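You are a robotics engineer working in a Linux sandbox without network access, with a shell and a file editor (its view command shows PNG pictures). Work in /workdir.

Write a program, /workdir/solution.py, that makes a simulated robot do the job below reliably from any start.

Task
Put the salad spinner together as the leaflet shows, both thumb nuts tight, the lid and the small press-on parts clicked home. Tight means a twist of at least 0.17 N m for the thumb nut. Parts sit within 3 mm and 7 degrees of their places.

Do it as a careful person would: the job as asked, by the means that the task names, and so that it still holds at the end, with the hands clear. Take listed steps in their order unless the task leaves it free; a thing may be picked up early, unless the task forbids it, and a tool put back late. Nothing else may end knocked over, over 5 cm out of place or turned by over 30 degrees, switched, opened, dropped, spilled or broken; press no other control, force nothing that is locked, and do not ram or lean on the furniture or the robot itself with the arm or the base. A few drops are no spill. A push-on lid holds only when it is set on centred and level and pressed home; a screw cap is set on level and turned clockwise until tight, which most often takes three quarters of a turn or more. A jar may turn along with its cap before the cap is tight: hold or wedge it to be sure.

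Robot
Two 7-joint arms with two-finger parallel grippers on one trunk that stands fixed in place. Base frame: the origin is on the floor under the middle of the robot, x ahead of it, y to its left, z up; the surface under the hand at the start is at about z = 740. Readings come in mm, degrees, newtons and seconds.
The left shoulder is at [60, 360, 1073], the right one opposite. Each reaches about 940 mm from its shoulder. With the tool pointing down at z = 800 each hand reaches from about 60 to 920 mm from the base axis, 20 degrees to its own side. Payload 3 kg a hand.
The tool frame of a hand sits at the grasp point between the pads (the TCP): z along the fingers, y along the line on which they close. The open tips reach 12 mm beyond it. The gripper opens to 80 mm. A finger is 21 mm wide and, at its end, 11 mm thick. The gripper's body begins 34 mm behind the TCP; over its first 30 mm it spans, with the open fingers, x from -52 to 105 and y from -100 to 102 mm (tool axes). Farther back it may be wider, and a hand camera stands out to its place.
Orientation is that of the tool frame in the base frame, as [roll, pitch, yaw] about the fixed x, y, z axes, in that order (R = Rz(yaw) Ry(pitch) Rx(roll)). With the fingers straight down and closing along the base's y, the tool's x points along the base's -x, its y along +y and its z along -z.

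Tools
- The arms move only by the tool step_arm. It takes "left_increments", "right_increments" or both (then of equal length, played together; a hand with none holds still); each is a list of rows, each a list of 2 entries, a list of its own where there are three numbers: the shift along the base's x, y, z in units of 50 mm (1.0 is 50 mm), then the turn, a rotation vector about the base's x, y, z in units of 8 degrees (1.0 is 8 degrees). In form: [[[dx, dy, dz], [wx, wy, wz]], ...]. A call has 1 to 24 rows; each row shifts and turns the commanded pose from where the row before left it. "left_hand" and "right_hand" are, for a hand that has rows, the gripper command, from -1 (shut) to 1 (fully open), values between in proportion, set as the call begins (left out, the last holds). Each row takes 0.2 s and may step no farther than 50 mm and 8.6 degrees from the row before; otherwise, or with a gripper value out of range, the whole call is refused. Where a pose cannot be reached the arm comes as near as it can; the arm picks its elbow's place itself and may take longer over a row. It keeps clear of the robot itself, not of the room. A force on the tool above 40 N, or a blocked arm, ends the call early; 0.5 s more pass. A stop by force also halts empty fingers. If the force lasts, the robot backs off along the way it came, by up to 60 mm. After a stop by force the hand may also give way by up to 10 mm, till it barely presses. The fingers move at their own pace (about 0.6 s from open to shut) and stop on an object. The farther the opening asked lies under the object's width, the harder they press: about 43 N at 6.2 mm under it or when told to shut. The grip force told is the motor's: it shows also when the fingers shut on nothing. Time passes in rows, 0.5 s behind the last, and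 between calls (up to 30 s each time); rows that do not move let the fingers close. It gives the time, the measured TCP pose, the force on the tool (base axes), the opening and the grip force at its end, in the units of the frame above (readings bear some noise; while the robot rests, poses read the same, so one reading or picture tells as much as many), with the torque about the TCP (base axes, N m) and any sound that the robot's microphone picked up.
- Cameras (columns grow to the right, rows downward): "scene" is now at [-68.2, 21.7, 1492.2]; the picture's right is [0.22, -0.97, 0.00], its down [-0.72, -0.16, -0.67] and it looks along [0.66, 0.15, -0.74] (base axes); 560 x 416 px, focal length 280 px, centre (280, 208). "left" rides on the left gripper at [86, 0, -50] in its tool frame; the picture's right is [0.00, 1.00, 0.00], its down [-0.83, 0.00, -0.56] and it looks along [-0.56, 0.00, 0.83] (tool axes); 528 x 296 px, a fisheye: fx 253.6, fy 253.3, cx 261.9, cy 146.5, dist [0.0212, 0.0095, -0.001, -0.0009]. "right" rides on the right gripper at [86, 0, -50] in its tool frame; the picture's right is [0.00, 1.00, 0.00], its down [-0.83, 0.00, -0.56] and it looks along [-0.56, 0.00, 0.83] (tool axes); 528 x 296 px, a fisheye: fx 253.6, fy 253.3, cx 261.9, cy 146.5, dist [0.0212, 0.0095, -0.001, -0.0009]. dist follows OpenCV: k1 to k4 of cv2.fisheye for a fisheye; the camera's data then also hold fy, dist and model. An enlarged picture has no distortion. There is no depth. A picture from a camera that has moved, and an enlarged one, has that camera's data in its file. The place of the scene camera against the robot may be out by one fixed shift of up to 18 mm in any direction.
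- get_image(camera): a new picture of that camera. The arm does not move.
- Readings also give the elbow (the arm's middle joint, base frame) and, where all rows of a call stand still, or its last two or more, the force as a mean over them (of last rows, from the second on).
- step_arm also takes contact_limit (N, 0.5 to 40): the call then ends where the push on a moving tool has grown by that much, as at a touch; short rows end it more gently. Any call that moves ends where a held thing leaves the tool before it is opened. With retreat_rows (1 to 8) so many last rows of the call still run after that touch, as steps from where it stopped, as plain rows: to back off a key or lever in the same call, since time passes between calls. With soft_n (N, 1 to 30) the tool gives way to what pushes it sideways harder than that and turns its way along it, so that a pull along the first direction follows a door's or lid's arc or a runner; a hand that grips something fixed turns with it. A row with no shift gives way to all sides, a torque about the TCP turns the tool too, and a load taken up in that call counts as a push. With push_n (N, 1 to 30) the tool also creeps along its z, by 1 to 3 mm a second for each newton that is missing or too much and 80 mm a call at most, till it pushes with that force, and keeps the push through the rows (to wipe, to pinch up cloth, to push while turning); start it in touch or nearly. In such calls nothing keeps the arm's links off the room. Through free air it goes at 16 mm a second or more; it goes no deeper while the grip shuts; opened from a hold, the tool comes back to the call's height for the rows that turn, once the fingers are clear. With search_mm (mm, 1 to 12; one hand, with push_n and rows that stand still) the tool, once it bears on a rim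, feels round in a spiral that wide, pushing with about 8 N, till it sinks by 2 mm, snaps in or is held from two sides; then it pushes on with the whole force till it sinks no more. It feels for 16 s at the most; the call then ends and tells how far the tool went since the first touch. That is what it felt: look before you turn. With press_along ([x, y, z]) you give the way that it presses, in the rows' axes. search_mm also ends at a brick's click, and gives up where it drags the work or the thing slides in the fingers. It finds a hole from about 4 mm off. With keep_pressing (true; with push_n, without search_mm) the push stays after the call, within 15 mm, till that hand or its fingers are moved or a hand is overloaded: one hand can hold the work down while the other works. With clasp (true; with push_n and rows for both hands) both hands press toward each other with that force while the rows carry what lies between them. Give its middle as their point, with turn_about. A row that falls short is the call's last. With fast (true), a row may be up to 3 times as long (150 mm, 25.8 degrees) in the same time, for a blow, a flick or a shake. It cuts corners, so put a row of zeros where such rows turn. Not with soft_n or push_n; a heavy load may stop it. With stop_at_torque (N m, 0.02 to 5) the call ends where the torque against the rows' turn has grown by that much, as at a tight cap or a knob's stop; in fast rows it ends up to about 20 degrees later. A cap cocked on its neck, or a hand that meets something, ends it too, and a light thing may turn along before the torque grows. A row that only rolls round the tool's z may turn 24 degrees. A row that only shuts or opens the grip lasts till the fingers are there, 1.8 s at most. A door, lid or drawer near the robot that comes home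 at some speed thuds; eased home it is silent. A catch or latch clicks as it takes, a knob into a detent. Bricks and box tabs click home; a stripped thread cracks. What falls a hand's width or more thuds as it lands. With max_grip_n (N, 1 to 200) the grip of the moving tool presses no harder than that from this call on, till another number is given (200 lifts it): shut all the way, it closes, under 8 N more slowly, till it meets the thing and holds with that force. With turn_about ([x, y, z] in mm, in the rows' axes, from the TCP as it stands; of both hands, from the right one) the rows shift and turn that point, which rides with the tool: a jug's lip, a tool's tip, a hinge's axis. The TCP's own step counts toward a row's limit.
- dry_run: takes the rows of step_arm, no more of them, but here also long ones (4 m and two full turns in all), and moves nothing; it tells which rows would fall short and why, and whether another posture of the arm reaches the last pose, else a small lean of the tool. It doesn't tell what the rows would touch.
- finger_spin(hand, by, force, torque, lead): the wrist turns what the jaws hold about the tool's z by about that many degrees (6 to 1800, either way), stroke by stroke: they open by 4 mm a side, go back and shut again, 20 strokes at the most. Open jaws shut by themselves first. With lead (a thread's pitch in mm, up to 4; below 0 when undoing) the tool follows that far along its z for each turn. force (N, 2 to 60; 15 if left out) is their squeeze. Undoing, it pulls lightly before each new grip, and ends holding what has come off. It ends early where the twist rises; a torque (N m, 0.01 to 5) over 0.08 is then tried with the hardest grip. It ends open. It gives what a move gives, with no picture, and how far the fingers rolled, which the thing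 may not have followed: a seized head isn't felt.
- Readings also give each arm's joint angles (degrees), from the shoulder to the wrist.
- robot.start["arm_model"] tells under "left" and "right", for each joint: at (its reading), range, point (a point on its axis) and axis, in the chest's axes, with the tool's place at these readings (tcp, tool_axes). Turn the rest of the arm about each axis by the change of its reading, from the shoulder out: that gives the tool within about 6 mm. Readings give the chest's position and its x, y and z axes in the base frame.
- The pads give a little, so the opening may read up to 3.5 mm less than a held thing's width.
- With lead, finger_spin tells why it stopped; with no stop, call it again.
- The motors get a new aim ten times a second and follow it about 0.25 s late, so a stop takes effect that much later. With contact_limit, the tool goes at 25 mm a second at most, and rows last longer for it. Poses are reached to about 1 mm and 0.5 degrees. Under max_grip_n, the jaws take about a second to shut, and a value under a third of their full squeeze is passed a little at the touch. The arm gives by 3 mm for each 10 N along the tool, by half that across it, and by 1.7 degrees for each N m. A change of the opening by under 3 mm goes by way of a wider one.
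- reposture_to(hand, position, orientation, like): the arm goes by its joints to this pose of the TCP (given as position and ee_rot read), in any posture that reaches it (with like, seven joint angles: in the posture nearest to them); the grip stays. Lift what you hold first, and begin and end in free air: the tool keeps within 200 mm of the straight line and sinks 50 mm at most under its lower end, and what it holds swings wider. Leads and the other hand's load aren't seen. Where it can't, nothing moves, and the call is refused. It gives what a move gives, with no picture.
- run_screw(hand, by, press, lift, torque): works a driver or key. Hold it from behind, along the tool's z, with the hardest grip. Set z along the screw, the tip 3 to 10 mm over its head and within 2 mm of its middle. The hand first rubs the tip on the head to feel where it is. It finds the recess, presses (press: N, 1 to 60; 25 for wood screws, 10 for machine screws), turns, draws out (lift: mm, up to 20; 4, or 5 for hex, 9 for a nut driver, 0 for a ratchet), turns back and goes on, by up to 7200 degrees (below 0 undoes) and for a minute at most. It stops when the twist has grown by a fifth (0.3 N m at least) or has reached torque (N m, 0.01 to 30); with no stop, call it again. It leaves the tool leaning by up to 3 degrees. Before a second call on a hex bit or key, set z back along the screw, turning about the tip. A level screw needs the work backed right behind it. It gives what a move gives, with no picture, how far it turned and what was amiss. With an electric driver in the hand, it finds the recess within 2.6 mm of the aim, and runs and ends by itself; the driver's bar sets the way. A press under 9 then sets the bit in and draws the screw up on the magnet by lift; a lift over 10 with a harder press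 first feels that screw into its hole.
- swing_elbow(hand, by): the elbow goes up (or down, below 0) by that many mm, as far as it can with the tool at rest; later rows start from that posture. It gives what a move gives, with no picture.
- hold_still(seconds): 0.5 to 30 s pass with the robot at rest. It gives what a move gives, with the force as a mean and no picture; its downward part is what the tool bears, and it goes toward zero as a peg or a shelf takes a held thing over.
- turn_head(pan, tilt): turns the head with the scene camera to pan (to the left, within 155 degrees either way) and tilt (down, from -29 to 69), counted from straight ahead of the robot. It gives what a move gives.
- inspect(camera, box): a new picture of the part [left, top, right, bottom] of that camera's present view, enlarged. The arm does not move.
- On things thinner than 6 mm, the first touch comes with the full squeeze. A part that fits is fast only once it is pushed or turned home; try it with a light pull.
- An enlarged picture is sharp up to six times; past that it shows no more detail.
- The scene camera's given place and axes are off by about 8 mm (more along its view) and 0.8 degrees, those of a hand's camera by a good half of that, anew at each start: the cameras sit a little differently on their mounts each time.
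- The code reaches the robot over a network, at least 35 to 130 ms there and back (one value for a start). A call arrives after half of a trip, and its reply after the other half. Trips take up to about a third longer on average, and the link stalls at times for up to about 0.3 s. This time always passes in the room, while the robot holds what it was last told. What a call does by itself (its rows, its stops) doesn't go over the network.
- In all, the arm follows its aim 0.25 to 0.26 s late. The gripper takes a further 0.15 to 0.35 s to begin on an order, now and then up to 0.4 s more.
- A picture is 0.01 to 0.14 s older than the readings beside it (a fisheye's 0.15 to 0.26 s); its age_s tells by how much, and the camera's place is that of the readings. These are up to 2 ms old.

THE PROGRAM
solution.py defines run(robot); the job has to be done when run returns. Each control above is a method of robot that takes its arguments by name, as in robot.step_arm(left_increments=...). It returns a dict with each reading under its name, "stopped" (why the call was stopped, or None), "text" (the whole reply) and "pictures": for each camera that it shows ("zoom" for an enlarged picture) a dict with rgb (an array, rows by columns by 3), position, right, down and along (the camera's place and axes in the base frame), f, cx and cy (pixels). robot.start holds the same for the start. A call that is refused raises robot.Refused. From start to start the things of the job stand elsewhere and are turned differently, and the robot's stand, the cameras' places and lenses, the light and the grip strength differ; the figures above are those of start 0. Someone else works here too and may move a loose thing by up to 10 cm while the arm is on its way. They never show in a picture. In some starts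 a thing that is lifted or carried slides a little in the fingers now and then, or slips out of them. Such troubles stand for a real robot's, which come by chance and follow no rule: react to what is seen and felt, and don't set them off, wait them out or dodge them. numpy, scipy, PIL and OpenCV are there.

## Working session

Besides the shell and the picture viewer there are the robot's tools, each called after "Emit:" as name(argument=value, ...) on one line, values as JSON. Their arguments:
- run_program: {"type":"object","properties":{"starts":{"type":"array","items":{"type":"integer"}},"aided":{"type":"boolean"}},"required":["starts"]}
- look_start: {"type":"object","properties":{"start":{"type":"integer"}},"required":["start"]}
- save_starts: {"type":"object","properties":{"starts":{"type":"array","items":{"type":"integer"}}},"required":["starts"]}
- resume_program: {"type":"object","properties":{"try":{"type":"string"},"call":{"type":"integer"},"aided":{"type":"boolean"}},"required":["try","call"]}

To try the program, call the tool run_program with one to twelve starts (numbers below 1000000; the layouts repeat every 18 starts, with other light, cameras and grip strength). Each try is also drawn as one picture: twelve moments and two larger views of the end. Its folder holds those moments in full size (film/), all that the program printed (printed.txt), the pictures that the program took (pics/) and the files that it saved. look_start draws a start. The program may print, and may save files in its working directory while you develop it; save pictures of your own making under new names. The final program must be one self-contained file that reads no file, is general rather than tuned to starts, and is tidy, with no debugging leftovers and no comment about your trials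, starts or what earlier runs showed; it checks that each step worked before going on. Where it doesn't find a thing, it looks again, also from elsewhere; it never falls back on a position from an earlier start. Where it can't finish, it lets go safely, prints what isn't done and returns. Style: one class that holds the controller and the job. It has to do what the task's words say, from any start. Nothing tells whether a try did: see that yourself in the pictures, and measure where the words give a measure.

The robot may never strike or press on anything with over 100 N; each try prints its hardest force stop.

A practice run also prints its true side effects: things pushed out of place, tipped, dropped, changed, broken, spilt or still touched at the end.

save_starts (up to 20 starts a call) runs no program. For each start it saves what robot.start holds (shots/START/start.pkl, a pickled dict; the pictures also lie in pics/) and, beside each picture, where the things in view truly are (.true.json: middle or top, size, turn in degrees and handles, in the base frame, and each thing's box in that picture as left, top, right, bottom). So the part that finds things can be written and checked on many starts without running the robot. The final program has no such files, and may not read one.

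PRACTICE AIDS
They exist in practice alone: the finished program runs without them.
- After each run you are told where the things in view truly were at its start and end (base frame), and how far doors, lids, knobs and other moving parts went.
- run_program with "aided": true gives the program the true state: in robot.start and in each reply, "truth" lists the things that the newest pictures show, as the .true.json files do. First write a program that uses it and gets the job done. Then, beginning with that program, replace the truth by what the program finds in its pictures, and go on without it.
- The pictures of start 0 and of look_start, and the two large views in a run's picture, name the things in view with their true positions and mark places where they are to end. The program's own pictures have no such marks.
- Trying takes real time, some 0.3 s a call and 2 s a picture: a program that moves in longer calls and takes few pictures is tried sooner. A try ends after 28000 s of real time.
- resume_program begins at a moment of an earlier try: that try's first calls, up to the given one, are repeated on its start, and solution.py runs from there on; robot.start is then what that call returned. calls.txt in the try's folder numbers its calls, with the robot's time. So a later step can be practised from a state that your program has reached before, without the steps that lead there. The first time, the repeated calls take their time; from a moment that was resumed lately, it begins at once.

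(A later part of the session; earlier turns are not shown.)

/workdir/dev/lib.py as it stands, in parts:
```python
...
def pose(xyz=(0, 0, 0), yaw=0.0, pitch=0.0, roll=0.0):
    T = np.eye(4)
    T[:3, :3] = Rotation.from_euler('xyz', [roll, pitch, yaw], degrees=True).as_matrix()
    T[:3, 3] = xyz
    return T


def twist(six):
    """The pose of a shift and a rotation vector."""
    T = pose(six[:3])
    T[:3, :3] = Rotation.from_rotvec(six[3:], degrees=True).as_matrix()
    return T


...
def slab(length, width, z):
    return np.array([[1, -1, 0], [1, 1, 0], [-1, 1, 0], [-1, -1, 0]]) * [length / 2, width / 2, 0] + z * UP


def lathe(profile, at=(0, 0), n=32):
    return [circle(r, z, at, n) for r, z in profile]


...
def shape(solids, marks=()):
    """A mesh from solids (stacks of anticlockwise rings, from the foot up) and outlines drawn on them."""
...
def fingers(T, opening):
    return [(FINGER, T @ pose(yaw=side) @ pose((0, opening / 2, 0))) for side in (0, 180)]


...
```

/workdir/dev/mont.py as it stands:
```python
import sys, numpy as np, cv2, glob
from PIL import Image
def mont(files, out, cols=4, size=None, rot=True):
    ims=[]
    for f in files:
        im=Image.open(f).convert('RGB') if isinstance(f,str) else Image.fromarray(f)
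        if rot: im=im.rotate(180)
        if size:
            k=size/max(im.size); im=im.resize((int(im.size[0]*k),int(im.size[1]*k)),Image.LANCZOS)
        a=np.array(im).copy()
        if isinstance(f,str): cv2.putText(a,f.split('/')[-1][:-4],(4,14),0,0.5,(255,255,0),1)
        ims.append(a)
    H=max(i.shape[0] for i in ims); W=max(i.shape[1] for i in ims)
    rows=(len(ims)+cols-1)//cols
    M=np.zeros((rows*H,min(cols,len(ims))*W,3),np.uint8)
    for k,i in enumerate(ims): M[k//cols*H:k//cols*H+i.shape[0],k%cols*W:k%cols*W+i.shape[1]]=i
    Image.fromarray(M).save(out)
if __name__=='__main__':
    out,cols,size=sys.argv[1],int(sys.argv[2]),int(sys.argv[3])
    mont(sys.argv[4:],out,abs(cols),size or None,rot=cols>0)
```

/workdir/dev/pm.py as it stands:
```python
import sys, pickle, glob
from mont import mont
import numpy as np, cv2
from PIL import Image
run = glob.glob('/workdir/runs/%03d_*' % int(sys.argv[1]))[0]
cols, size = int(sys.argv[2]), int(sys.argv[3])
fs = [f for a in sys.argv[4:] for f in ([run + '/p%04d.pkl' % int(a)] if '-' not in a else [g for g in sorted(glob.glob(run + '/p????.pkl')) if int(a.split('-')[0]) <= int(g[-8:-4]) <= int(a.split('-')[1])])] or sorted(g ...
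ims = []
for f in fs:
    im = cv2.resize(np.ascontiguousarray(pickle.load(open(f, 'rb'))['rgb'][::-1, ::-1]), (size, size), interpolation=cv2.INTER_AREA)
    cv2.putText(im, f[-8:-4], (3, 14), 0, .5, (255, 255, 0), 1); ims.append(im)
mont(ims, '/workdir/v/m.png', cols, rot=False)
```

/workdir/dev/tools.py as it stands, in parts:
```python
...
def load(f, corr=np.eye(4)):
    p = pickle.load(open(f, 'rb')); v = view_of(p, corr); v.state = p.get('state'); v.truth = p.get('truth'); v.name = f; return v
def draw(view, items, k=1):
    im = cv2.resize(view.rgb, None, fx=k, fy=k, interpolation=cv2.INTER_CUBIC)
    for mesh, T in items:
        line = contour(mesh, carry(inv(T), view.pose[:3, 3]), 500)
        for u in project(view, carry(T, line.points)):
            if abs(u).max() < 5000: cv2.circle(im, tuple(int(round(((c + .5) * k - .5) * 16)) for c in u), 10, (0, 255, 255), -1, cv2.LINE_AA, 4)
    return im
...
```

Emit:
resume_program(try="015_start0", call=115, aided=true)

```text
start 0: the program ran to its end; ended at 255 s after 112 calls; force stops 7, the hardest at 60 N; side effects: none; picture: runs/016_start0/film.png
truly, at the start (base frame, mm): spinner bowl middle [566.0, 288.0, 790.0], turned 83.0 degrees; pivot bush middle [653.0, -65.0, 752.0], turned -131.0 degrees; spinner basket middle [757.0, 531.0, 792.0], turned -91.0 degrees; small gear middle [623.0, -221.0, 745.0], turned -13.0 degrees; idler gear middle [601.0, 114.0, 745.0], turned 67.0 degrees; large gear middle [660.0, 6.0, 768.0], turned -90.0 degrees; gear cover middle [745.0, -64.0, 758.0], turned -90.0 degrees; spinner crank middle [523.0, -245.0, 753.0], turned 53.0 degrees; spinner lid middle [541.0, 525.0, 778.0], turned 3.0 degrees; thumb nut middle [725.0, 136.0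, 747.0], turned -64.0 degrees; thumb nut middle [483.0, 96.0, 747.0], turned 175.0 degrees; brake button middle [821.0, -114.0, 751.0], turned 180.0 degrees; drain stopper middle [478.0, 144.0, 751.0], turned 56.0 degrees; axle cap middle [455.0, -128.0, 746.0], turned 134.0 degrees; spinner grip middle [846.0, 8.0, 750.0], turned 94.0 degrees; gear tray middle [645.0, -64.0, 749.0], turned -90.0 degrees
truly, at the end (base frame, mm): spinner bowl middle [561.0, 299.0, 790.0], turned 83.0 degrees; spinner basket middle [557.0, 300.0, 802.0], turned -97.0 degrees; small gear middle [623.0, -234.0, 745.0], turned -17.0 degrees; idler gear middle [545.0, 303.0, 855.0], turned 154.0 degrees; large gear middle [638.0, -32.0, 768.0], turned -87.0 degrees; gear cover middle [747.0, -82.0, 758.0], turned -89.0 degrees; spinner crank middle [523.0, -245.0, 753.0], turned 53.0 degrees; spinner lid middle [558.0, 300.0, 866.0], turned 84.0 degrees; thumb nut middle [725.0, 136.0, 747.0], turned -64.0 degrees; thumb nut middle [483.0, 96.0, 747.0], turned 175.0 degrees; brake button middle [823.0, -114.0, 751.0], turned -179.0 degrees; drain stopper middle [478.0, 144.0, 751.0], turned 56.0 degrees; axle cap middle [455.0, -128.0, 746.0], turned 134.0 degrees; spinner grip middle [846.0, 8.0, 750.0], turned 94.0 degrees; red napkin middle [616.0, -596.0, 762.0]; spinner leaflet middle [979.0, 293.0, 873.0], turned -89.0 degrees
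60 N'}
lifted [658.5, 0.5, 807.2] [179.7, 0.1, 179.9] F [-0.6, 0.1, 0.0] M [-0.01, 0.04, 0.0] w 0.0 33.2
#94 step_arm [656.5, -0.7, 958.8] [179.7, 0.1, 179.9] F [-0.7, -0.3, 0.3] M [0.04, -0.01, 0.02] w 0.0 33.3 {'stops so far': '7, the hardest at 60 N'}
#95 step_arm [574.0, 345.1, 962.5] [179.9, 0.2, 176.4] F [0.0, 0.2, 0.4] M [0.0, 0.01, -0.02] w 0.0 33.4 {'stops so far': '7, the hardest at 60 N'}
#96 step_arm [571.8, 347.4, 947.7] [179.4, 0.0, 176.2] F [0.4, 0.4, -0.3] M [0.02, -0.01, 0.01] w 0.0 33.3 {'stops so far': '7, the hardest at 60 N'}
held large gear [571.17 347.11 914.9  -93.53   0.3   -0.1 ] [571.3  346.98 914.88 -93.13   0.64  -0.35] 0.07 188 [([638.0, -32.0, 768.0], -87.0, 0)]
goal [ 571.49  346.96  878.21  175.85    0.35 -179.96] wrist 42.311784481783235
#98 step_arm [571.8, 348.1, 939.6] [179.9, 0.1, 176.2] F [-0.3, 0.3, 0.6] M [0.03, 0.01, 0.0] w 0.0 33.1 {'stops so far': '7, the hardest at 60 N'}
#99 step_arm [570.6, 347.3, 938.2] [-179.6, 0.3, 175.7] F [-0.2, 0.2, 0.4] M [-0.03, -0.06, -0.01] w 0.0 33.4 {'stops so far': '7, the hardest at 60 N'}
#100 step_arm [571.8, 347.6, 938.5] [179.8, 0.6, 175.7] F [-0.1, 0.3, 0.4] M [-0.03, -0.03, 0.01] w 0.0 33.5 {'stops so far': '7, the hardest at 60 N'}
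#101 step_arm [571.5, 346.9, 938.1] [-179.6, 0.3, 175.7] F [-0.7, 0.4, 0.3] M [-0.03, 0.04, 0.0] w 0.0 33.1 {'stops so far': '7, the hardest at 60 N'}
settled [571.5, 346.9, 938.1] [-179.6, 0.3, 175.7] F [-0.7, 0.4, 0.3] M [-0.03, 0.04, 0.0] w 0.0 33.1
#103 step_arm [571.5, 347.4, 916.0] [-179.6, 0.2, 175.7] F [-1.0, -0.4, 0.8] M [0.03, 0.01, 0.0] w 0.0 33.6 {'stopped': 'stopped in row 12 (left hand): the force on the tool changed by as much as was asked', 'stops so far': '7, the hardest at 60 N'}
down [571.5, 347.4, 916.0] [-179.6, 0.2, 175.7] F [-1.0, -0.4, 0.8] M [0.03, 0.01, 0.0] w 0.0 33.6 False
short of goal [ -0.01  -0.44 -37.79   0.35  -0.18   0.15] [([638.0, -32.0, 768.0], -87.0, 0)]
#105 step_arm [571.4, 347.3, 916.0] [-179.6, 0.2, 175.7] F [-0.6, -0.3, -0.3] M [0.01, -0.02, 0.02] w 7.9 0.1 {'stops so far': '7, the hardest at 60 N'}
#106 step_arm [572.9, 346.8, 976.5] [-179.6, 0.3, 175.7] F [0.1, 0.7, -0.7] M [-0.02, 0.03, -0.05] w 7.9 0.0 {'stops so far': '7, the hardest at 60 N'}
#107 step_arm [572.4, 346.7, 976.7] [-179.6, 0.3, 175.8] F [-0.9, -0.7, 0.0] M [0.02, 0.0, -0.01] w 60.0 0.0 {'stops so far': '7, the hardest at 60 N'}
 large gear [569.48 342.7  845.56 -93.23  -0.05   0.8 ] 0.07 289 true [([638.0, -32.0, 768.0], -87.0, 0)]
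```

```bash
cd /workdir/dev && cut -c1-230 ../runs/016_start0/printed.txt; python3 pm.py 16 5 330; tail -1 ../runs/016_start0/calls.txt
```

```text
 basket [564.73 288.82 749.85 -98.19   0.     0.  ] 0.63 84 true [([564.0, 289.0, 802.0], -98.0, 0)]
 small gear [ 623.3  -221.96  740.    -12.35    0.      0.  ] 0.56 279 true [([623.0, -221.0, 745.0], -13.0, 0)]
#10 step_arm [625.7, -220.3, 763.4] [178.8, 0.4, -174.7] F [-1.9, 0.1, 4.7] M [0.07, 0.05, 0.04] w 48.8 0.1 {'stopped': 'stopped in row 1 (right hand): the force on the tool passed its limit at 51 N (the readings are from after th
#11 step_arm [625.7, -220.7, 763.4] [179.3, 0.7, -174.9] F [-2.2, 2.1, 17.7] M [0.53, -0.01, 0.1] w 49.0 0.8 {'stops so far': '1, the hardest at 51 N'}
#12 step_arm [626.6, -220.4, 763.6] [180.0, 0.8, -174.9] F [-1.3, 3.1, 17.3] M [0.11, -0.05, 0.02] w 0.0 20.8 {'stops so far': '1, the hardest at 51 N'}
#13 hold_still [563.4, 289.4, 920.4] [-180.0, 0.2, -179.8] F [0.0, 0.3, -0.7] M [0.02, -0.05, 0.06] w 59.9 0.0 {'stops so far': '1, the hardest at 51 N'}
gripped [626.6, -220.5, 763.6] [180.0, 0.8, -174.9] F [-1.8, 2.7, 16.7] M [0.11, -0.09, 0.03] w 0.0 20.8
#14 step_arm [623.7, -223.4, 784.8] [-179.8, 0.1, -175.0] F [-0.4, 0.1, 0.2] M [0.02, -0.03, -0.03] w 0.0 21.2 {'stops so far': '1, the hardest at 51 N'}
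#15 hold_still [563.7, 289.4, 920.2] [-180.0, 0.2, -179.8] F [0.0, 0.6, 0.3] M [-0.01, 0.01, -0.04] w 59.9 0.0 {'stops so far': '1, the hardest at 51 N'}
lifted [623.9, -223.4, 785.0] [-179.8, 0.1, -175.0] F [-0.4, -1.1, -0.7] M [0.02, 0.01, 0.03] w 0.0 21.2
#16 step_arm [621.9, -223.3, 850.0] [-179.8, 0.2, -175.0] F [0.4, -0.2, -0.4] M [0.01, 0.04, 0.0] w 0.0 20.6 {'stops so far': '1, the hardest at 51 N'}
#17 step_arm [657.0, -62.2, 849.8] [-179.8, 0.5, -175.1] F [1.0, 0.6, 0.7] M [0.01, 0.02, 0.05] w 0.0 20.8 {'stops so far': '1, the hardest at 51 N'}
#18 step_arm [656.5, -65.4, 773.7] [-179.9, 0.9, -175.1] F [0.0, 0.1, 1.0] M [-0.01, 0.01, 0.03] w 0.0 21.0 {'stops so far': '1, the hardest at 51 N'}
#19 step_arm [656.1, -64.5, 768.9] [180.0, 0.9, -175.1] F [0.2, -0.4, 0.2] M [0.03, -0.05, 0.03] w 0.0 20.8 {'stopped': 'stopped in row 4 (right hand): the force on the tool changed by as much as was asked', 'stops so far': '1, th
down [656.1, -64.5, 768.9] [180.0, 0.9, -175.1] F [0.2, -0.4, 0.2] M [0.03, -0.05, 0.03] w 0.0 20.8 False
#20 step_arm [656.6, -64.8, 768.9] [179.9, 0.9, -175.1] F [-0.5, 0.8, 0.8] M [-0.04, -0.03, -0.02] w 43.7 0.1 {'stops so far': '1, the hardest at 51 N'}
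#21 step_arm [658.9, -64.3, 1002.8] [179.9, 0.9, -175.0] F [-0.2, -0.3, -0.1] M [-0.01, 0.0, 0.02] w 43.7 0.0 {'stops so far': '1, the hardest at 51 N'}
#22 step_arm [397.3, -497.8, 1048.2] [179.9, 0.0, -179.7] F [0.6, 0.0, -0.2] M [-0.01, 0.01, 0.02] w 43.7 0.0 {'stops so far': '1, the hardest at 51 N'}
#23 step_arm [564.0, 289.4, 959.5] [-180.0, 0.2, -179.8] F [-0.4, 0.4, -0.7] M [0.02, 0.01, 0.01] w 59.9 0.0 {'stops so far': '1, the hardest at 51 N'}
#24 step_arm [653.1, -63.2, 961.0] [179.7, -0.2, 149.5] F [-0.6, 0.1, -0.3] M [-0.02, 0.02, 0.0] w 48.8 0.1 {'stops so far': '1, the hardest at 51 N'}
#25 step_arm [654.6, -67.6, 798.9] [-179.9, 0.1, 149.5] F [-0.4, -0.5, 0.8] M [0.03, 0.01, -0.02] w 48.8 0.1 {'stops so far': '1, the hardest at 51 N'}
 small gear [651.56 -63.36 744.   -12.49   0.     0.  ] 0.01 284 true [([623.0, -234.0, 745.0], -17.0, 0)]
#27 step_arm [653.1, -64.2, 771.9] [179.4, 0.3, 149.6] F [-0.1, 0.6, 11.5] M [0.55, -0.16, 0.1] w 48.8 0.2 {'stops so far': '1, the hardest at 51 N'}
#28 step_arm [653.4, -64.2, 771.2] [178.7, 0.0, 149.8] F [-4.8, 3.6, 27.8] M [1.21, -0.4, 0.12] w 48.8 0.4 {'stops so far': '1, the hardest at 51 N'}
#29 step_arm [655.1, -62.4, 768.6] [178.1, 0.1, 150.1] F [0.7, 0.4, -0.8] M [-0.08, 0.1, 0.02] w 48.9 0.0 {'stopped': 'stopped in row 1 (left hand): the force on the tool passed its limit at 46 N (the readings are from after the s
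#30 step_arm [653.3, -65.9, 765.8] [-180.0, 0.4, 149.5] F [0.1, 0.8, 5.8] M [0.18, -0.03, 0.02] w 48.9 0.6 {'stops so far': '2, the hardest at 51 N'}
#31 step_arm [653.3, -65.8, 765.7] [179.8, 0.5, 149.5] F [1.2, -2.8, 13.0] M [0.37, -0.14, 0.0] w 48.3 0.1 {'stops so far': '2, the hardest at 51 N'}
#32 step_arm [653.6, -64.7, 766.1] [-179.8, 0.2, 149.4] F [0.7, 0.1, 15.4] M [0.16, 0.02, -0.05] w 0.0 0.0 {'stops so far': '2, the hardest at 51 N'}
#33 hold_still [653.6, -64.7, 766.1] [-179.8, 0.2, 149.4] F [-0.4, 0.0, 14.4] M [0.18, 0.0, 0.0] w 0.0 0.0 {'stops so far': '2, the hardest at 51 N'}
gripped [653.6, -64.7, 766.1] [-179.8, 0.2, 149.4] F [-0.4, 0.0, 14.4] M [0.18, 0.0, 0.0] w 0.0 0.0
#34 step_arm [649.4, -63.8, 785.3] [-179.6, -0.2, 149.4] F [0.6, 0.4, -0.2] M [0.0, -0.02, 0.0] w 0.0 0.1 {'stops so far': '2, the hardest at 51 N'}
#35 hold_still [649.4, -63.9, 785.4] [-179.6, -0.2, 149.4] F [1.0, 0.1, 0.3] M [0.02, 0.0, 0.02] w 0.0 0.1 {'stops so far': '2, the hardest at 51 N'}
lifted [649.4, -63.9, 785.4] [-179.6, -0.2, 149.4] F [1.0, 0.1, 0.3] M [0.02, 0.0, 0.02] w 0.0 0.1
#36 step_arm [649.4, -61.6, 960.4] [-179.6, -0.2, 149.4] F [0.8, 0.1, 0.1] M [0.02, -0.01, 0.01] w 0.0 0.0 {'stops so far': '2, the hardest at 51 N'}
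#37 step_arm [566.2, 288.6, 961.0] [-179.9, 0.3, -116.2] F [0.3, 0.0, -0.6] M [0.01, 0.0, 0.03] w 0.0 0.0 {'stops so far': '2, the hardest at 51 N'}
#38 step_arm [566.3, 290.1, 888.3] [-179.9, 0.3, -116.3] F [-0.2, 0.2, 0.4] M [0.0, 0.02, 0.0] w 0.0 0.2 {'stops so far': '2, the hardest at 51 N'}
held small gear [565.1  288.01 866.2   81.81  -0.13   0.06] [564.98 287.96 866.17  81.48  -0.21   0.09] 0.05 139 [([623.0, -234.0, 745.0], -17.0, 0)]
goal [ 566.03  291.06  867.53 -115.97    0.12 -179.75] wrist 116.79153581565254
#40 step_arm [566.8, 292.0, 881.3] [-179.6, -0.2, -116.2] F [-0.1, -1.1, 0.7] M [0.03, -0.01, 0.0] w 0.0 0.1 {'stops so far': '2, the hardest at 51 N'}
#41 step_arm [565.3, 290.8, 878.3] [-179.9, 0.3, -115.8] F [-0.6, -0.4, -0.9] M [0.02, 0.01, -0.01] w 0.0 0.0 {'stops so far': '2, the hardest at 51 N'}
#42 step_arm [566.3, 292.2, 878.6] [-179.9, 0.2, -115.7] F [-1.2, -0.1, -0.3] M [-0.03, 0.02, 0.01] w 0.0 0.0 {'stops so far': '2, the hardest at 51 N'}
#43 step_arm [566.1, 291.2, 878.7] [-179.6, -0.1, -116.2] F [-0.1, 0.3, 0.5] M [0.01, 0.02, 0.0] w 0.0 0.0 {'stops so far': '2, the hardest at 51 N'}
settled [566.1, 291.2, 878.7] [-179.6, -0.1, -116.2] F [-0.1, 0.3, 0.5] M [0.01, 0.02, 0.0] w 0.0 0.0
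#45 step_arm [566.3, 291.0, 866.2] [-179.6, -0.1, -116.2] F [-0.4, -0.5, -0.5] M [-0.02, 0.06, -0.02] w 0.0 0.1 {'stopped': 'stopped in row 6 (left hand): the force on the tool changed by as much as was asked', 'stops so far': '2,
down [566.3, 291.0, 866.2] [-179.6, -0.1, -116.2] F [-0.4, -0.5, -0.5] M [-0.02, 0.06, -0.02] w 0.0 0.1 False
short of goal [-0.27  0.06  1.33  0.27  0.04  0.23] [([623.0, -234.0, 745.0], -17.0, 0)]
#47 step_arm [566.4, 290.9, 866.1] [-179.6, -0.1, -116.2] F [1.3, 0.2, 1.6] M [-0.05, 0.01, -0.01] w 7.9 0.1 {'stops so far': '2, the hardest at 51 N'}
#48 step_arm [565.3, 290.3, 923.8] [-179.6, -0.1, -116.2] F [0.9, 0.5, -0.6] M [0.01, -0.01, 0.0] w 8.0 0.0 {'stops so far': '2, the hardest at 51 N'}
#49 step_arm [565.2, 290.2, 924.3] [-179.6, -0.1, -116.2] F [0.1, 0.0, -1.2] M [0.01, 0.0, 0.0] w 60.3 0.0 {'stops so far': '2, the hardest at 51 N'}
 small gear [563.13 287.49 845.51  82.44  -0.15  -0.41] 0.08 294 true [([623.0, -234.0, 745.0], -17.0, 0)]
#51 step_arm [565.7, 289.5, 960.1] [-179.6, -0.1, -116.2] F [-0.2, -0.1, 0.0] M [0.01, 0.01, -0.03] w 60.3 0.1 {'stops so far': '2, the hardest at 51 N'}
#52 step_arm [600.4, 116.6, 961.1] [-180.0, 0.1, 156.8] F [-0.1, 0.4, -0.5] M [0.0, -0.02, 0.04] w 54.2 0.0 {'stops so far': '2, the hardest at 51 N'}
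#53 step_arm [604.2, 113.0, 804.5] [177.3, -0.1, 156.9] F [2.1, -1.2, 18.1] M [1.63, -0.12, -0.06] w 54.2 0.0 {'stops so far': '2, the hardest at 51 N'}
 idler gear [602.19 114.22 740.    67.34   0.     0.  ] 0.56 278 true [([601.0, 114.0, 745.0], 67.0, 0)]
#55 step_arm [608.9, 110.5, 799.9] [172.3, -1.4, 156.9] F [-1.8, 2.3, 0.6] M [-0.08, -0.1, -0.01] w 54.2 0.0 {'stopped': 'stopped in row 2 (left hand): the force on the tool passed its limit at 60 N (the readings are from after th
#56 step_arm [608.7, 109.1, 799.6] [173.6, -0.9, 156.8] F [0.4, -0.8, 1.2] M [0.06, -0.01, -0.01] w 54.2 0.0 {'stopped': 'stopped in row 1 (left hand): the force on the tool passed its limit at 40 N (the readings are from after th
#57 step_arm [610.1, 107.6, 795.7] [175.0, -0.4, 156.7] F [0.5, -0.6, -0.5] M [-0.07, 0.04, 0.0] w 54.2 0.0 {'stopped': 'stopped in row 1 (left hand): the force on the tool passed its limit at 40 N (the readings are from after the
#58 step_arm [604.2, 112.6, 766.5] [178.6, -0.1, 156.6] F [0.8, -1.8, 3.2] M [0.48, 0.08, -0.16] w 54.2 0.1 {'stops so far': '5, the hardest at 60 N'}
#59 step_arm [602.4, 112.0, 758.3] [179.2, -0.1, 156.8] F [0.7, -3.6, 3.2] M [0.61, 0.11, -0.13] w 54.2 0.2 {'stops so far': '5, the hardest at 60 N'}
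#60 step_arm [602.7, 112.3, 758.2] [179.5, 0.0, 157.0] F [1.5, -3.3, 2.4] M [0.53, 0.13, -0.18] w 32.9 26.7 {'stops so far': '5, the hardest at 60 N'}
#61 hold_still [602.7, 112.4, 758.1] [179.4, 0.0, 157.0] F [1.8, -2.9, 2.0] M [0.51, 0.17, -0.19] w 32.9 27.1 {'stops so far': '5, the hardest at 60 N'}
gripped [602.7, 112.4, 758.1] [179.4, 0.0, 157.0] F [1.8, -2.9, 2.0] M [0.51, 0.17, -0.19] w 32.9 27.1
#62 step_arm [602.1, 113.4, 785.9] [179.9, 0.1, 156.8] F [0.6, -0.2, -1.0] M [-0.02, 0.06, -0.12] w 32.9 27.0 {'stops so far': '5, the hardest at 60 N'}
#63 hold_still [602.2, 113.2, 786.3] [-180.0, 0.2, 156.9] F [-0.2, -0.5, 0.2] M [-0.01, 0.03, -0.04] w 32.9 27.1 {'stops so far': '5, the hardest at 60 N'}
lifted [602.2, 113.2, 786.3] [-180.0, 0.2, 156.9] F [-0.2, -0.5, 0.2] M [-0.01, 0.03, -0.04] w 32.9 27.1
#64 step_arm [600.7, 114.5, 961.5] [-179.9, 0.2, 157.1] F [0.4, -0.9, -1.2] M [0.03, 0.0, 0.0] w 32.9 27.3 {'stops so far': '5, the hardest at 60 N'}
#65 step_arm [548.8, 308.1, 958.5] [179.4, 0.3, -112.4] F [-0.3, -0.4, 0.7] M [0.0, -0.04, -0.02] w 32.9 27.0 {'stops so far': '5, the hardest at 60 N'}
#66 step_arm [547.7, 310.0, 888.0] [179.5, -0.2, -112.4] F [0.3, 0.1, -0.7] M [-0.01, 0.01, 0.03] w 32.9 26.3 {'stops so far': '5, the hardest at 60 N'}
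held idler gear [545.89 309.4  869.9  157.94   0.1    0.2 ] [546.41 309.68 870.11 156.71   0.72  -0.81] 0.22 246 [([547.0, 308.0, 875.0], 158.0, 0)]
goal [ 547.34  309.59  863.26 -111.11   -1.    178.77] wrist 119.79850911112112
#68 step_arm [547.9, 309.3, 878.4] [178.8, -0.7, -111.0] F [-2.0, 0.4, 1.8] M [0.0, 0.01, -0.03] w 32.9 26.8 {'stops so far': '5, the hardest at 60 N'}
#69 step_arm [547.4, 310.5, 877.6] [178.7, -1.3, -111.1] F [-0.1, 0.3, -0.1] M [0.0, -0.01, -0.01] w 32.9 26.9 {'stops so far': '5, the hardest at 60 N'}
#70 step_arm [547.7, 309.1, 875.2] [178.8, -1.1, -111.2] F [-0.5, 0.1, 0.0] M [0.0, -0.02, 0.01] w 32.9 26.6 {'stops so far': '5, the hardest at 60 N'}
#71 step_arm [546.6, 310.0, 876.4] [178.8, -1.1, -111.1] F [-0.1, -0.1, -0.5] M [-0.01, 0.01, 0.0] w 32.9 26.5 {'stops so far': '5, the hardest at 60 N'}
#72 step_arm [547.1, 309.1, 875.5] [178.5, -0.8, -111.1] F [-0.3, 0.8, 0.0] M [-0.02, -0.01, 0.02] w 32.9 26.4 {'stops so far': '5, the hardest at 60 N'}
#73 step_arm [548.2, 309.8, 876.9] [179.2, -0.8, -111.2] F [0.2, 0.1, -0.7] M [0.01, 0.01, 0.03] w 32.9 26.5 {'stops so far': '5, the hardest at 60 N'}
settled [548.2, 309.8, 876.9] [179.2, -0.8, -111.2] F [0.2, 0.1, -0.7] M [0.01, 0.01, 0.03] w 32.9 26.5
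#75 step_arm [547.9, 309.7, 874.7] [179.2, -0.9, -111.2] F [-0.6, -0.5, -0.4] M [-0.03, 0.01, 0.02] w 32.9 27.3 {'stopped': 'stopped in row 3 (left hand): the force on the tool changed by as much as was asked', 'stops so far': '5,
down [547.9, 309.7, 874.7] [179.2, -0.9, -111.2] F [-0.6, -0.5, -0.4] M [-0.03, 0.01, 0.02] w 32.9 27.3 False
short of goal [ -0.56  -0.11 -11.44   0.06   0.44   0.09] [([547.0, 308.0, 862.0], 159.0, 1)]
#77 step_arm [547.4, 309.7, 874.7] [179.2, -0.9, -111.2] F [0.7, -0.1, -0.5] M [-0.01, -0.01, -0.04] w 41.3 0.1 {'stops so far': '5, the hardest at 60 N'}
#78 step_arm [547.1, 307.3, 935.1] [179.2, -0.8, -111.1] F [1.3, -0.3, -0.3] M [-0.01, -0.01, -0.02] w 41.3 0.0 {'stops so far': '5, the hardest at 60 N'}
#79 step_arm [547.8, 308.0, 935.3] [179.2, -0.8, -111.1] F [0.6, -0.3, -1.1] M [0.0, 0.0, 0.01] w 59.9 0.0 {'stops so far': '5, the hardest at 60 N'}
 idler gear [544.76 308.06 845.7  158.7    0.38  -0.36] 0.24 291 true [([545.0, 304.0, 855.0], 155.0, 20)]
#81 step_arm [547.4, 309.4, 961.2] [179.2, -0.8, -111.2] F [-0.5, 0.0, -0.5] M [0.01, 0.03, 0.02] w 59.9 0.0 {'stops so far': '5, the hardest at 60 N'}
#82 step_arm [660.8, 7.5, 957.6] [179.4, -0.3, 179.9] F [-0.9, 0.8, -0.1] M [-0.06, -0.03, 0.02] w 42.2 0.0 {'stops so far': '5, the hardest at 60 N'}
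#83 step_arm [659.7, 4.9, 837.2] [-179.7, 0.3, -180.0] F [0.1, 0.3, 0.0] M [-0.03, -0.03, 0.04] w 42.2 0.1 {'stops so far': '5, the hardest at 60 N'}
 large gear [657.74   1.5  744.   -89.83   0.     0.  ] 0.11 275 true [([646.0, -27.0, 768.0], -90.0, 0)]
#85 step_arm [662.5, -1.6, 803.2] [-178.2, 0.4, 179.7] F [-4.4, 3.8, 37.6] M [-0.88, 0.36, -0.12] w 41.8 0.1 {'stops so far': '5, the hardest at 60 N'}
#86 step_arm [664.6, -0.5, 804.3] [-176.7, 0.0, 179.6] F [2.5, 0.9, 3.3] M [-0.06, 0.21, 0.0] w 42.4 0.1 {'stopped': 'stopped in row 1 (left hand): the force on the tool passed its limit at 56 N (the readings are from after the st
#87 step_arm [663.7, -2.9, 801.7] [-178.1, 0.8, 179.9] F [-0.3, -0.2, -0.8] M [0.05, 0.0, -0.01] w 42.4 0.1 {'stopped': 'stopped in row 1 (left hand): the force on the tool passed its limit at 42 N (the readings are from after the
#88 step_arm [659.5, 1.7, 781.5] [-179.9, 0.3, 180.0] F [-0.3, -0.7, 0.4] M [-0.01, -0.02, 0.0] w 42.4 0.1 {'stops so far': '7, the hardest at 60 N'}
#89 step_arm [658.2, 1.2, 776.7] [-179.9, 0.3, 179.9] F [0.5, -0.4, 0.0] M [0.0, 0.0, -0.01] w 42.4 0.2 {'stops so far': '7, the hardest at 60 N'}
#90 step_arm [658.3, 2.0, 776.8] [179.7, 0.1, 179.9] F [-1.0, 0.2, -0.2] M [0.0, 0.02, -0.02] w 0.0 33.1 {'stops so far': '7, the hardest at 60 N'}
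#91 hold_still [658.3, 2.0, 776.8] [179.7, 0.1, 179.9] F [-0.3, 0.5, 0.4] M [-0.02, 0.01, -0.01] w 0.0 33.0 {'stops so far': '7, the hardest at 60 N'}
gripped [658.3, 2.0, 776.8] [179.7, 0.1, 179.9] F [-0.3, 0.5, 0.4] M [-0.02, 0.01, -0.01] w 0.0 33.0
#92 step_arm [658.6, 0.8, 807.3] [179.7, 0.2, 179.9] F [0.5, 0.1, 0.9] M [-0.04, 0.03, 0.02] w 0.0 33.2 {'stops so far': '7, the hardest at 60 N'}
#93 hold_still [658.5, 0.5, 807.2] [179.7, 0.1, 179.9] F [-0.6, 0.1, 0.0] M [-0.01, 0.04, 0.0] w 0.0 33.2 {'stops so far': '7, the hardest at 60 N'}
lifted [658.5, 0.5, 807.2] [179.7, 0.1, 179.9] F [-0.6, 0.1, 0.0] M [-0.01, 0.04, 0.0] w 0.0 33.2
#94 step_arm [656.5, -0.7, 958.8] [179.7, 0.1, 179.9] F [-0.7, -0.3, 0.3] M [0.04, -0.01, 0.02] w 0.0 33.3 {'stops so far': '7, the hardest at 60 N'}
#95 step_arm [574.0, 345.1, 962.5] [179.9, 0.2, 176.4] F [0.0, 0.2, 0.4] M [0.0, 0.01, -0.02] w 0.0 33.4 {'stops so far': '7, the hardest at 60 N'}
#96 step_arm [571.8, 347.4, 947.7] [179.4, 0.0, 176.2] F [0.4, 0.4, -0.3] M [0.02, -0.01, 0.01] w 0.0 33.3 {'stops so far': '7, the hardest at 60 N'}
held large gear [571.17 347.11 914.9  -93.53   0.3   -0.1 ] [571.3  346.98 914.88 -93.13   0.64  -0.35] 0.07 188 [([638.0, -32.0, 768.0], -87.0, 0)]
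goal [ 571.49  346.96  878.21  175.85    0.35 -179.96] wrist 42.311784481783235
#98 step_arm [571.8, 348.1, 939.6] [179.9, 0.1, 176.2] F [-0.3, 0.3, 0.6] M [0.03, 0.01, 0.0] w 0.0 33.1 {'stops so far': '7, the hardest at 60 N'}
#99 step_arm [570.6, 347.3, 938.2] [-179.6, 0.3, 175.7] F [-0.2, 0.2, 0.4] M [-0.03, -0.06, -0.01] w 0.0 33.4 {'stops so far': '7, the hardest at 60 N'}
#100 step_arm [571.8, 347.6, 938.5] [179.8, 0.6, 175.7] F [-0.1, 0.3, 0.4] M [-0.03, -0.03, 0.01] w 0.0 33.5 {'stops so far': '7, the hardest at 60 N'}
#101 step_arm [571.5, 346.9, 938.1] [-179.6, 0.3, 175.7] F [-0.7, 0.4, 0.3] M [-0.03, 0.04, 0.0] w 0.0 33.1 {'stops so far': '7, the hardest at 60 N'}
settled [571.5, 346.9, 938.1] [-179.6, 0.3, 175.7] F [-0.7, 0.4, 0.3] M [-0.03, 0.04, 0.0] w 0.0 33.1
#103 step_arm [571.5, 347.4, 916.0] [-179.6, 0.2, 175.7] F [-1.0, -0.4, 0.8] M [0.03, 0.01, 0.0] w 0.0 33.6 {'stopped': 'stopped in row 12 (left hand): the force on the tool changed by as much as was asked', 'stops so far': '7, th
down [571.5, 347.4, 916.0] [-179.6, 0.2, 175.7] F [-1.0, -0.4, 0.8] M [0.03, 0.01, 0.0] w 0.0 33.6 False
short of goal [ -0.01  -0.44 -37.79   0.35  -0.18   0.15] [([638.0, -32.0, 768.0], -87.0, 0)]
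#105 step_arm [571.4, 347.3, 916.0] [-179.6, 0.2, 175.7] F [-0.6, -0.3, -0.3] M [0.01, -0.02, 0.02] w 7.9 0.1 {'stops so far': '7, the hardest at 60 N'}
#106 step_arm [572.9, 346.8, 976.5] [-179.6, 0.3, 175.7] F [0.1, 0.7, -0.7] M [-0.02, 0.03, -0.05] w 7.9 0.0 {'stops so far': '7, the hardest at 60 N'}
#107 step_arm [572.4, 346.7, 976.7] [-179.6, 0.3, 175.8] F [-0.9, -0.7, 0.0] M [0.02, 0.0, -0.01] w 60.0 0.0 {'stops so far': '7, the hardest at 60 N'}
 large gear [569.48 342.7  845.56 -93.23  -0.05   0.8 ] 0.07 289 true [([638.0, -32.0, 768.0], -87.0, 0)]
227 255.2 s inspect
```

View /workdir/v/m.png

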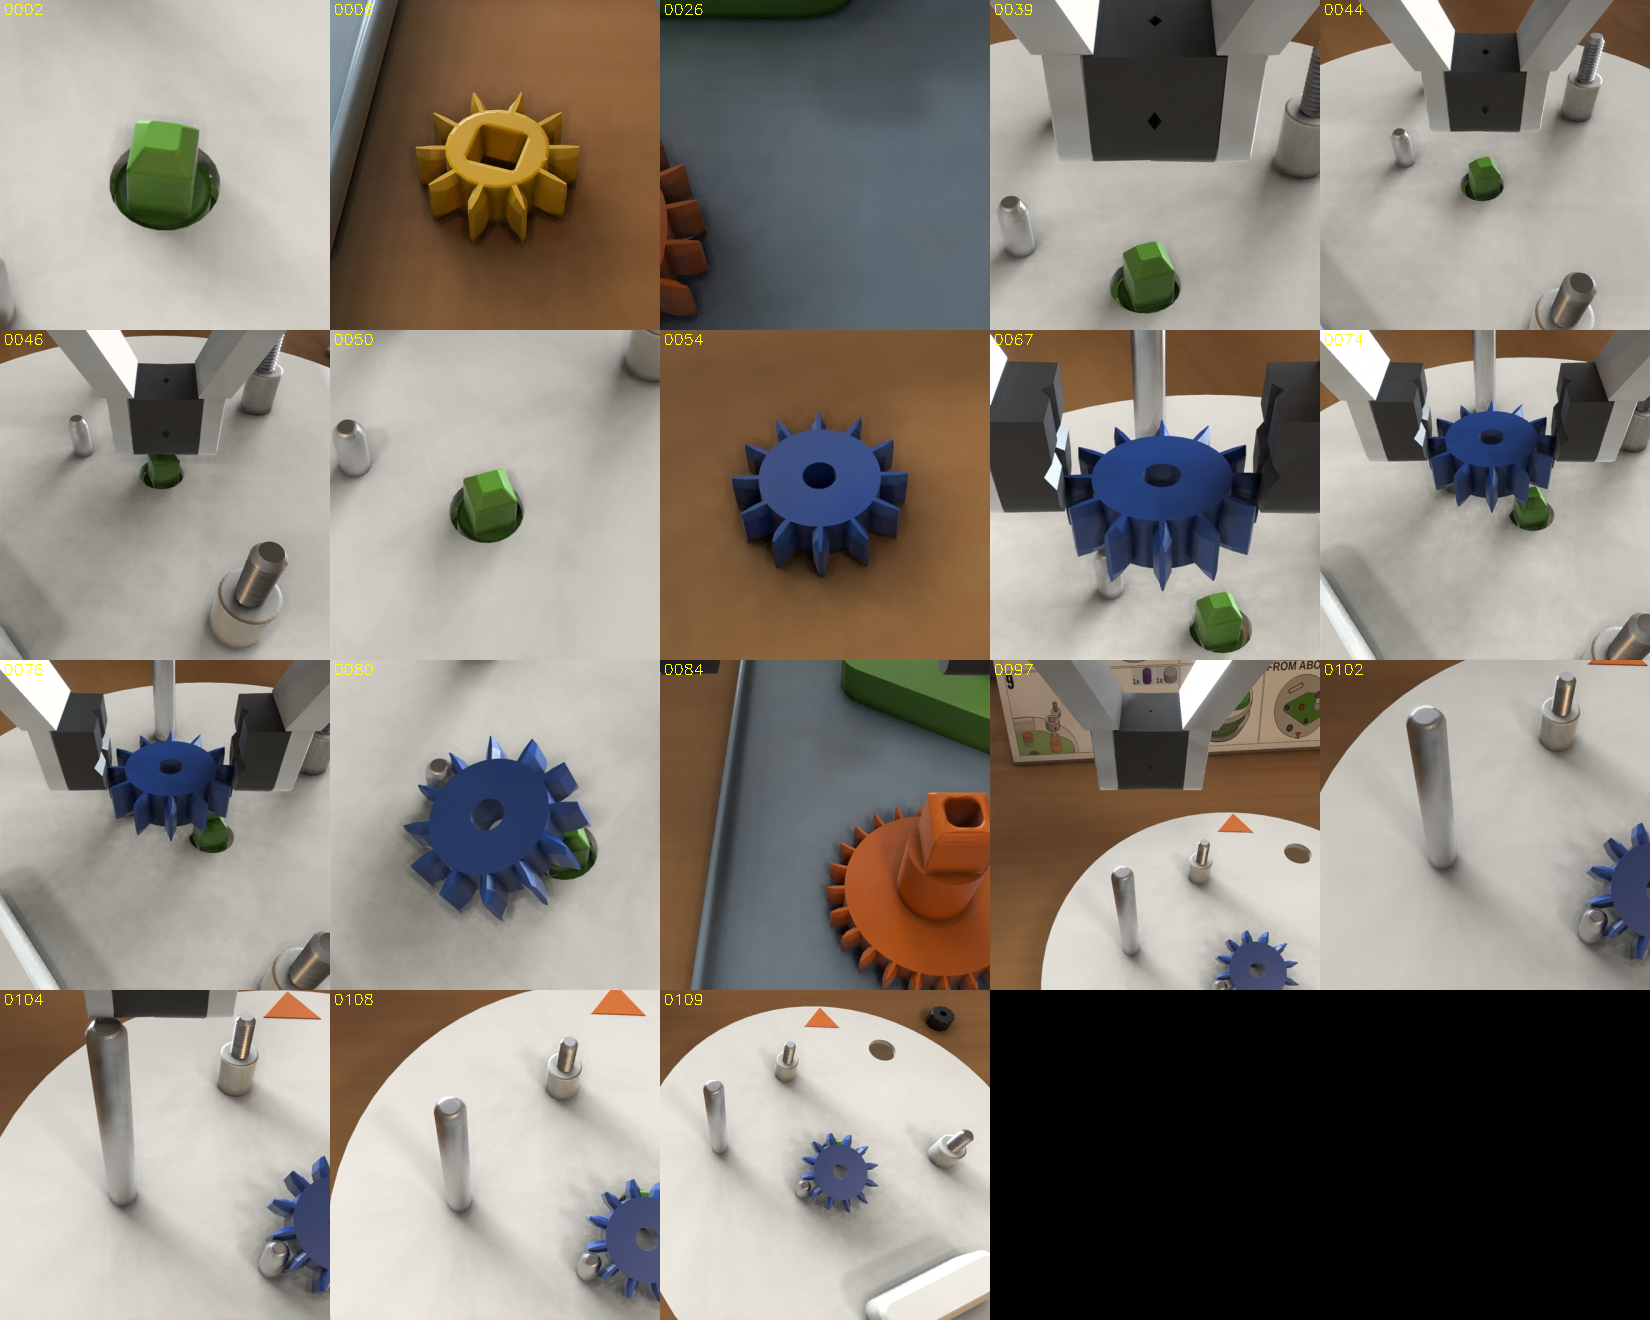

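```bash
cd /workdir && ls runs/005_start0/*.pkl | xargs -n1 basename | tr '\n' ' '; cat dev/mont.py dev/tools.py
```

```text
bush0.pkl bush1.pkl button0.pkl button1.pkl cap0.pkl cap1.pkl cover0.pkl cover1.pkl crank0.pkl crank1.pkl grip0.pkl grip1.pkl hand0.pkl hand1.pkl hand2.pkl hand3.pkl idler0.pkl idler1.pkl large0.pkl large1.pkl nut0.pkl nut1.pkl small0.pkl small1.pkl stop0.pkl stop1.pkl tray0.pkl tray1.pkl import sys, numpy as np, cv2, glob
from PIL import Image
def mont(files, out, cols=4, size=None, rot=True):
    ims=[]
    for f in files:
        im=Image.open(f).convert('RGB') if isinstance(f,str) else Image.fromarray(f)
        if rot: im=im.rotate(180)
        if size:
            k=size/max(im.size); im=im.resize((int(im.size[0]*k),int(im.size[1]*k)),Image.LANCZOS)
        a=np.array(im).copy()
        if isinstance(f,str): cv2.putText(a,f.split('/')[-1][:-4],(4,14),0,0.5,(255,255,0),1)
        ims.append(a)
    H=max(i.shape[0] for i in ims); W=max(i.shape[1] for i in ims)
    rows=(len(ims)+cols-1)//cols
    M=np.zeros((rows*H,min(cols,len(ims))*W,3),np.uint8)
    for k,i in enumerate(ims): M[k//cols*H:k//cols*H+i.shape[0],k%cols*W:k%cols*W+i.shape[1]]=i
    Image.fromarray(M).save(out)
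if __name__=='__main__':
    out,cols,size=sys.argv[1],int(sys.argv[2]),int(sys.argv[3])
    mont(sys.argv[4:],out,abs(cols),size or None,rot=cols>0)
import sys, pickle, glob, os
sys.path[:0] = ['/workdir/src', '/workdir/dev']
from a_geometry import *
from mont import mont
np.set_printoptions(precision=2, suppress=True, linewidth=170)
def load(f, corr=np.eye(4)):
    p = pickle.load(open(f, 'rb')); v = view_of(p, corr); v.state = p.get('state'); v.truth = p.get('truth'); v.name = f; return v
def draw(view, items, k=1):
    im = cv2.resize(view.rgb, None, fx=k, fy=k, interpolation=cv2.INTER_CUBIC)
    for mesh, T in items:
        line = contour(mesh, carry(inv(T), view.pose[:3, 3]), 500)
        for u in project(view, carry(T, line.points)):
            if abs(u).max() < 5000: cv2.circle(im, tuple(int(round(((c + .5) * k - .5) * 16)) for c in u), 10, (0, 255, 255), -1, cv2.LINE_AA, 4)
    return im
def bundle(views, make, x0, free, reaches=(14, 8, 5, 3, 2, 2), count=700, prior=None, verbose=True):
    """make(x: dict) -> (mesh, T or list of T per view, correction or None)"""
    x = dict(x0)
    def ev(x):
        m, T, C = make(x)
        return m, (T if isinstance(T, list) else [T] * len(views)), [v.given @ C if C is not None else v.pose0 for v in views]
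    for v in views: v.pose0 = v.pose.copy()
    for reach in reaches:
        m, Ts, Ps = ev(x); obs = []
        for v, T, P in zip(views, Ts, Ps):
            v.pose = P
            line = contour(m, carry(inv(T), P[:3, 3]), count)
            at, nr = traced(v, T, line); ok = within(v, at)
            d, c = edges_near(v, at, nr, reach)
            obs.append((line.edges[ok], line.share[ok], at[ok] + d[ok, None] * nr[ok], nr[ok], c[ok]))
        def res(x):
            m, Ts, Ps = ev(x); out = []
            for v, T, P, (e, s, t, nr, c) in zip(views, Ts, Ps, obs):
                p = m.points[e[:, 0]] * (1 - s[:, None]) + m.points[e[:, 1]] * s[:, None]
                out.append(np.sum((pixels(v, carry(inv(P) @ T, p)) - t) * nr, 1))
            return np.concatenate(out)
        c = np.concatenate([o[4] for o in obs]); r0 = res(x)
        J = np.stack([(res({**x, k: x[k] + 1e-3}) - r0) / 1e-3 for k in free], 1)
        dx = np.zeros(len(free)); lam = np.array([1 / (prior or {}).get(k, 10.) ** 2 for k in free]); off = np.array([x[k] - x0[k] for k in free])
        for it in range(8):
            r = r0 + J @ dx; w = c / (1 + (r / (0.2 * reach + 0.1)) ** 2) ** 2
            dx = np.linalg.solve(J.T @ (J * w[:, None]) + np.diag(lam), -J.T @ (w * r0) - lam * off)
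        for k, d in zip(free, dx): x[k] += d
    sd = np.sqrt(np.diag(np.linalg.inv(J.T @ (J * w[:, None]) + np.diag(lam))))
    m, Ts, Ps = ev(x)
    for v, P in zip(views, Ps): v.pose = P
    if verbose:
        print('median |r| %.2f inl %.2f' % (np.median(abs(r)), np.mean((abs(r) < 1) * c)), ' '.join(f'{k}={x[k]:.2f}' + (f'(±{s:.1f})' if s > .25 else '') for k, s in zip(free, sd)))
    return x, m, Ts
```

```bash
cd /workdir/dev && python3 - <<'EOF'
from tools import *
ims=[]
for k in range(4):
    v=load(f'../runs/005_start0/hand{k}.pkl'); print(k, v.pose[:3,3], v.f, {a:b for a,b in v.state.items() if a.endswith(('position','ee_rot'))})
    ims.append(cv2.resize(v.rgb,(500,500)))
mont(ims,'../v/m.png',4,rot=False)
EOF
```

```text
0 [ 395.8  -51.4 1015.6] [566.4 566.4] {'left_position': [599.0, 299.8, 998.9], 'left_ee_rot': [-179.9, 0.2, 90.0], 'right_position': [400.9, 14.3, 1092.7], 'right_ee_rot': [-130.1, 76.1, -58.4], 'chest position': [-0.1, 0.1, 1072.9]}
1 [ 395.4  -51.2 1015.7] [569.1 569.1] {'left_position': [600.0, 300.0, 1000.4], 'left_ee_rot': [180.0, -0.1, 160.2], 'right_position': [400.9, 14.2, 1092.2], 'right_ee_rot': [-131.3, 76.2, -59.5], 'chest position': [0.0, 0.1, 1072.9]}
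2 [ 395.4  -51.2 1015.7] [569.1 569.1] {'left_position': [600.4, 299.0, 1000.2], 'left_ee_rot': [179.9, 0.1, -109.8], 'right_position': [400.9, 14.2, 1092.2], 'right_ee_rot': [-131.3, 76.2, -59.5], 'chest position': [0.0, 0.1, 1072.9]}
3 [ 395.4  -51.2 1015.7] [1916.4 1916.4] {'left_position': [600.4, 299.0, 1000.2], 'left_ee_rot': [179.9, 0.1, -109.8], 'right_position': [400.9, 14.2, 1092.2], 'right_ee_rot': [-131.3, 76.2, -59.5], 'chest position': [0.0, 0.1, 1072.9]}
```

View /workdir/v/m.png

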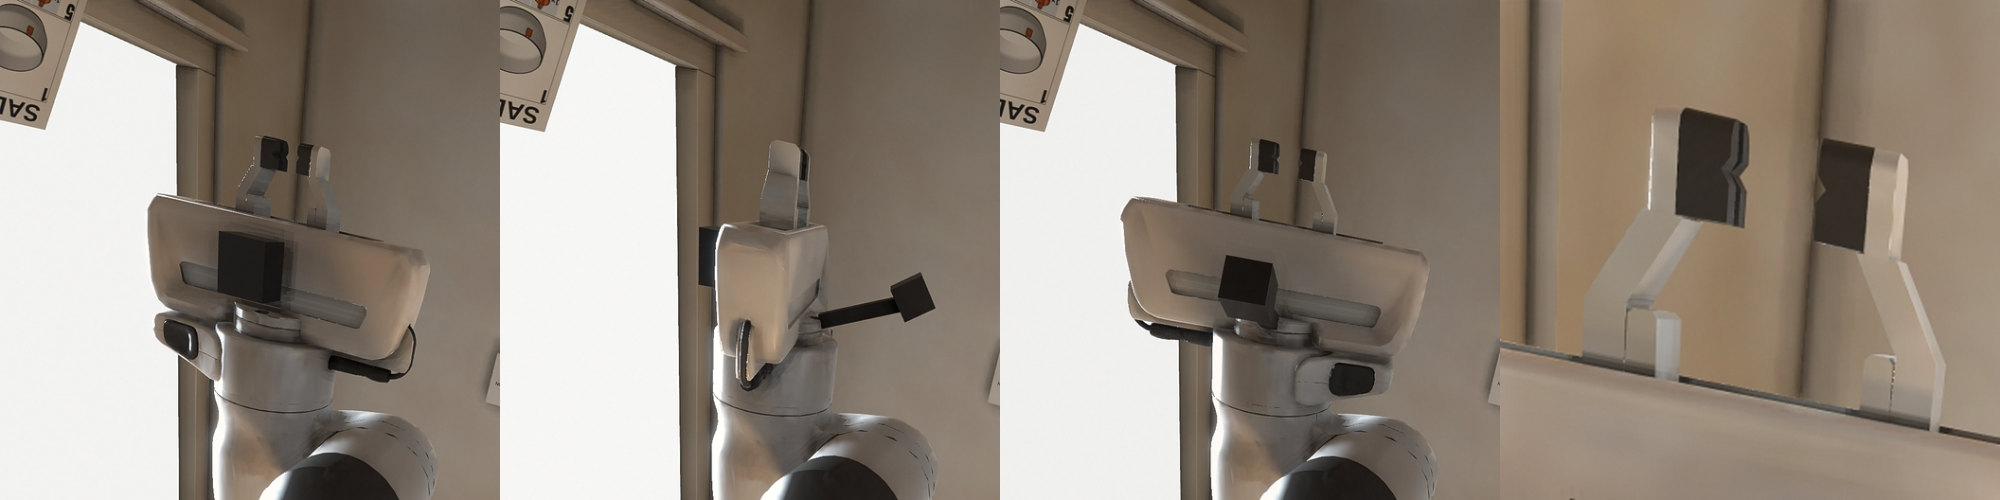

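```bash
cd /workdir/dev && python3 - <<'EOF'
from tools import *
def box(x0,x1,y0,y1,z0,z1): return shape([[slab(x1-x0,y1-y0,z)+[(x0+x1)/2,(y0+y1)/2,0] for z in (z0,z1)]])
import lib
C=twist(np.array([-3.494, -1.775, -5.914, -0.387, 0.314, -0.148]))
ims=[]
for k in range(3):
    v=load(f'../runs/005_start0/hand{k}.pkl',C)
    T=pose(v.state['left_position'],*v.state['left_ee_rot'][::-1])
    items=[(box(-32,32,-102,102,-105,-36),T),(box(-53,-30,-22,22,-85,-34),T),(box(-14,14,-14,14,-14,14),T@pose((94,0,-62),0,-34)),(shape([lathe([(46,-260),(46,-120)])]),T)]+lib.fingers(T,v.state['left_gripper_width'])
    ims.append(draw(v,items,1.5)[150:700,120:750])
mont(ims,'../v/m.png',3,rot=False)
EOF
```

```text
(no output)
```

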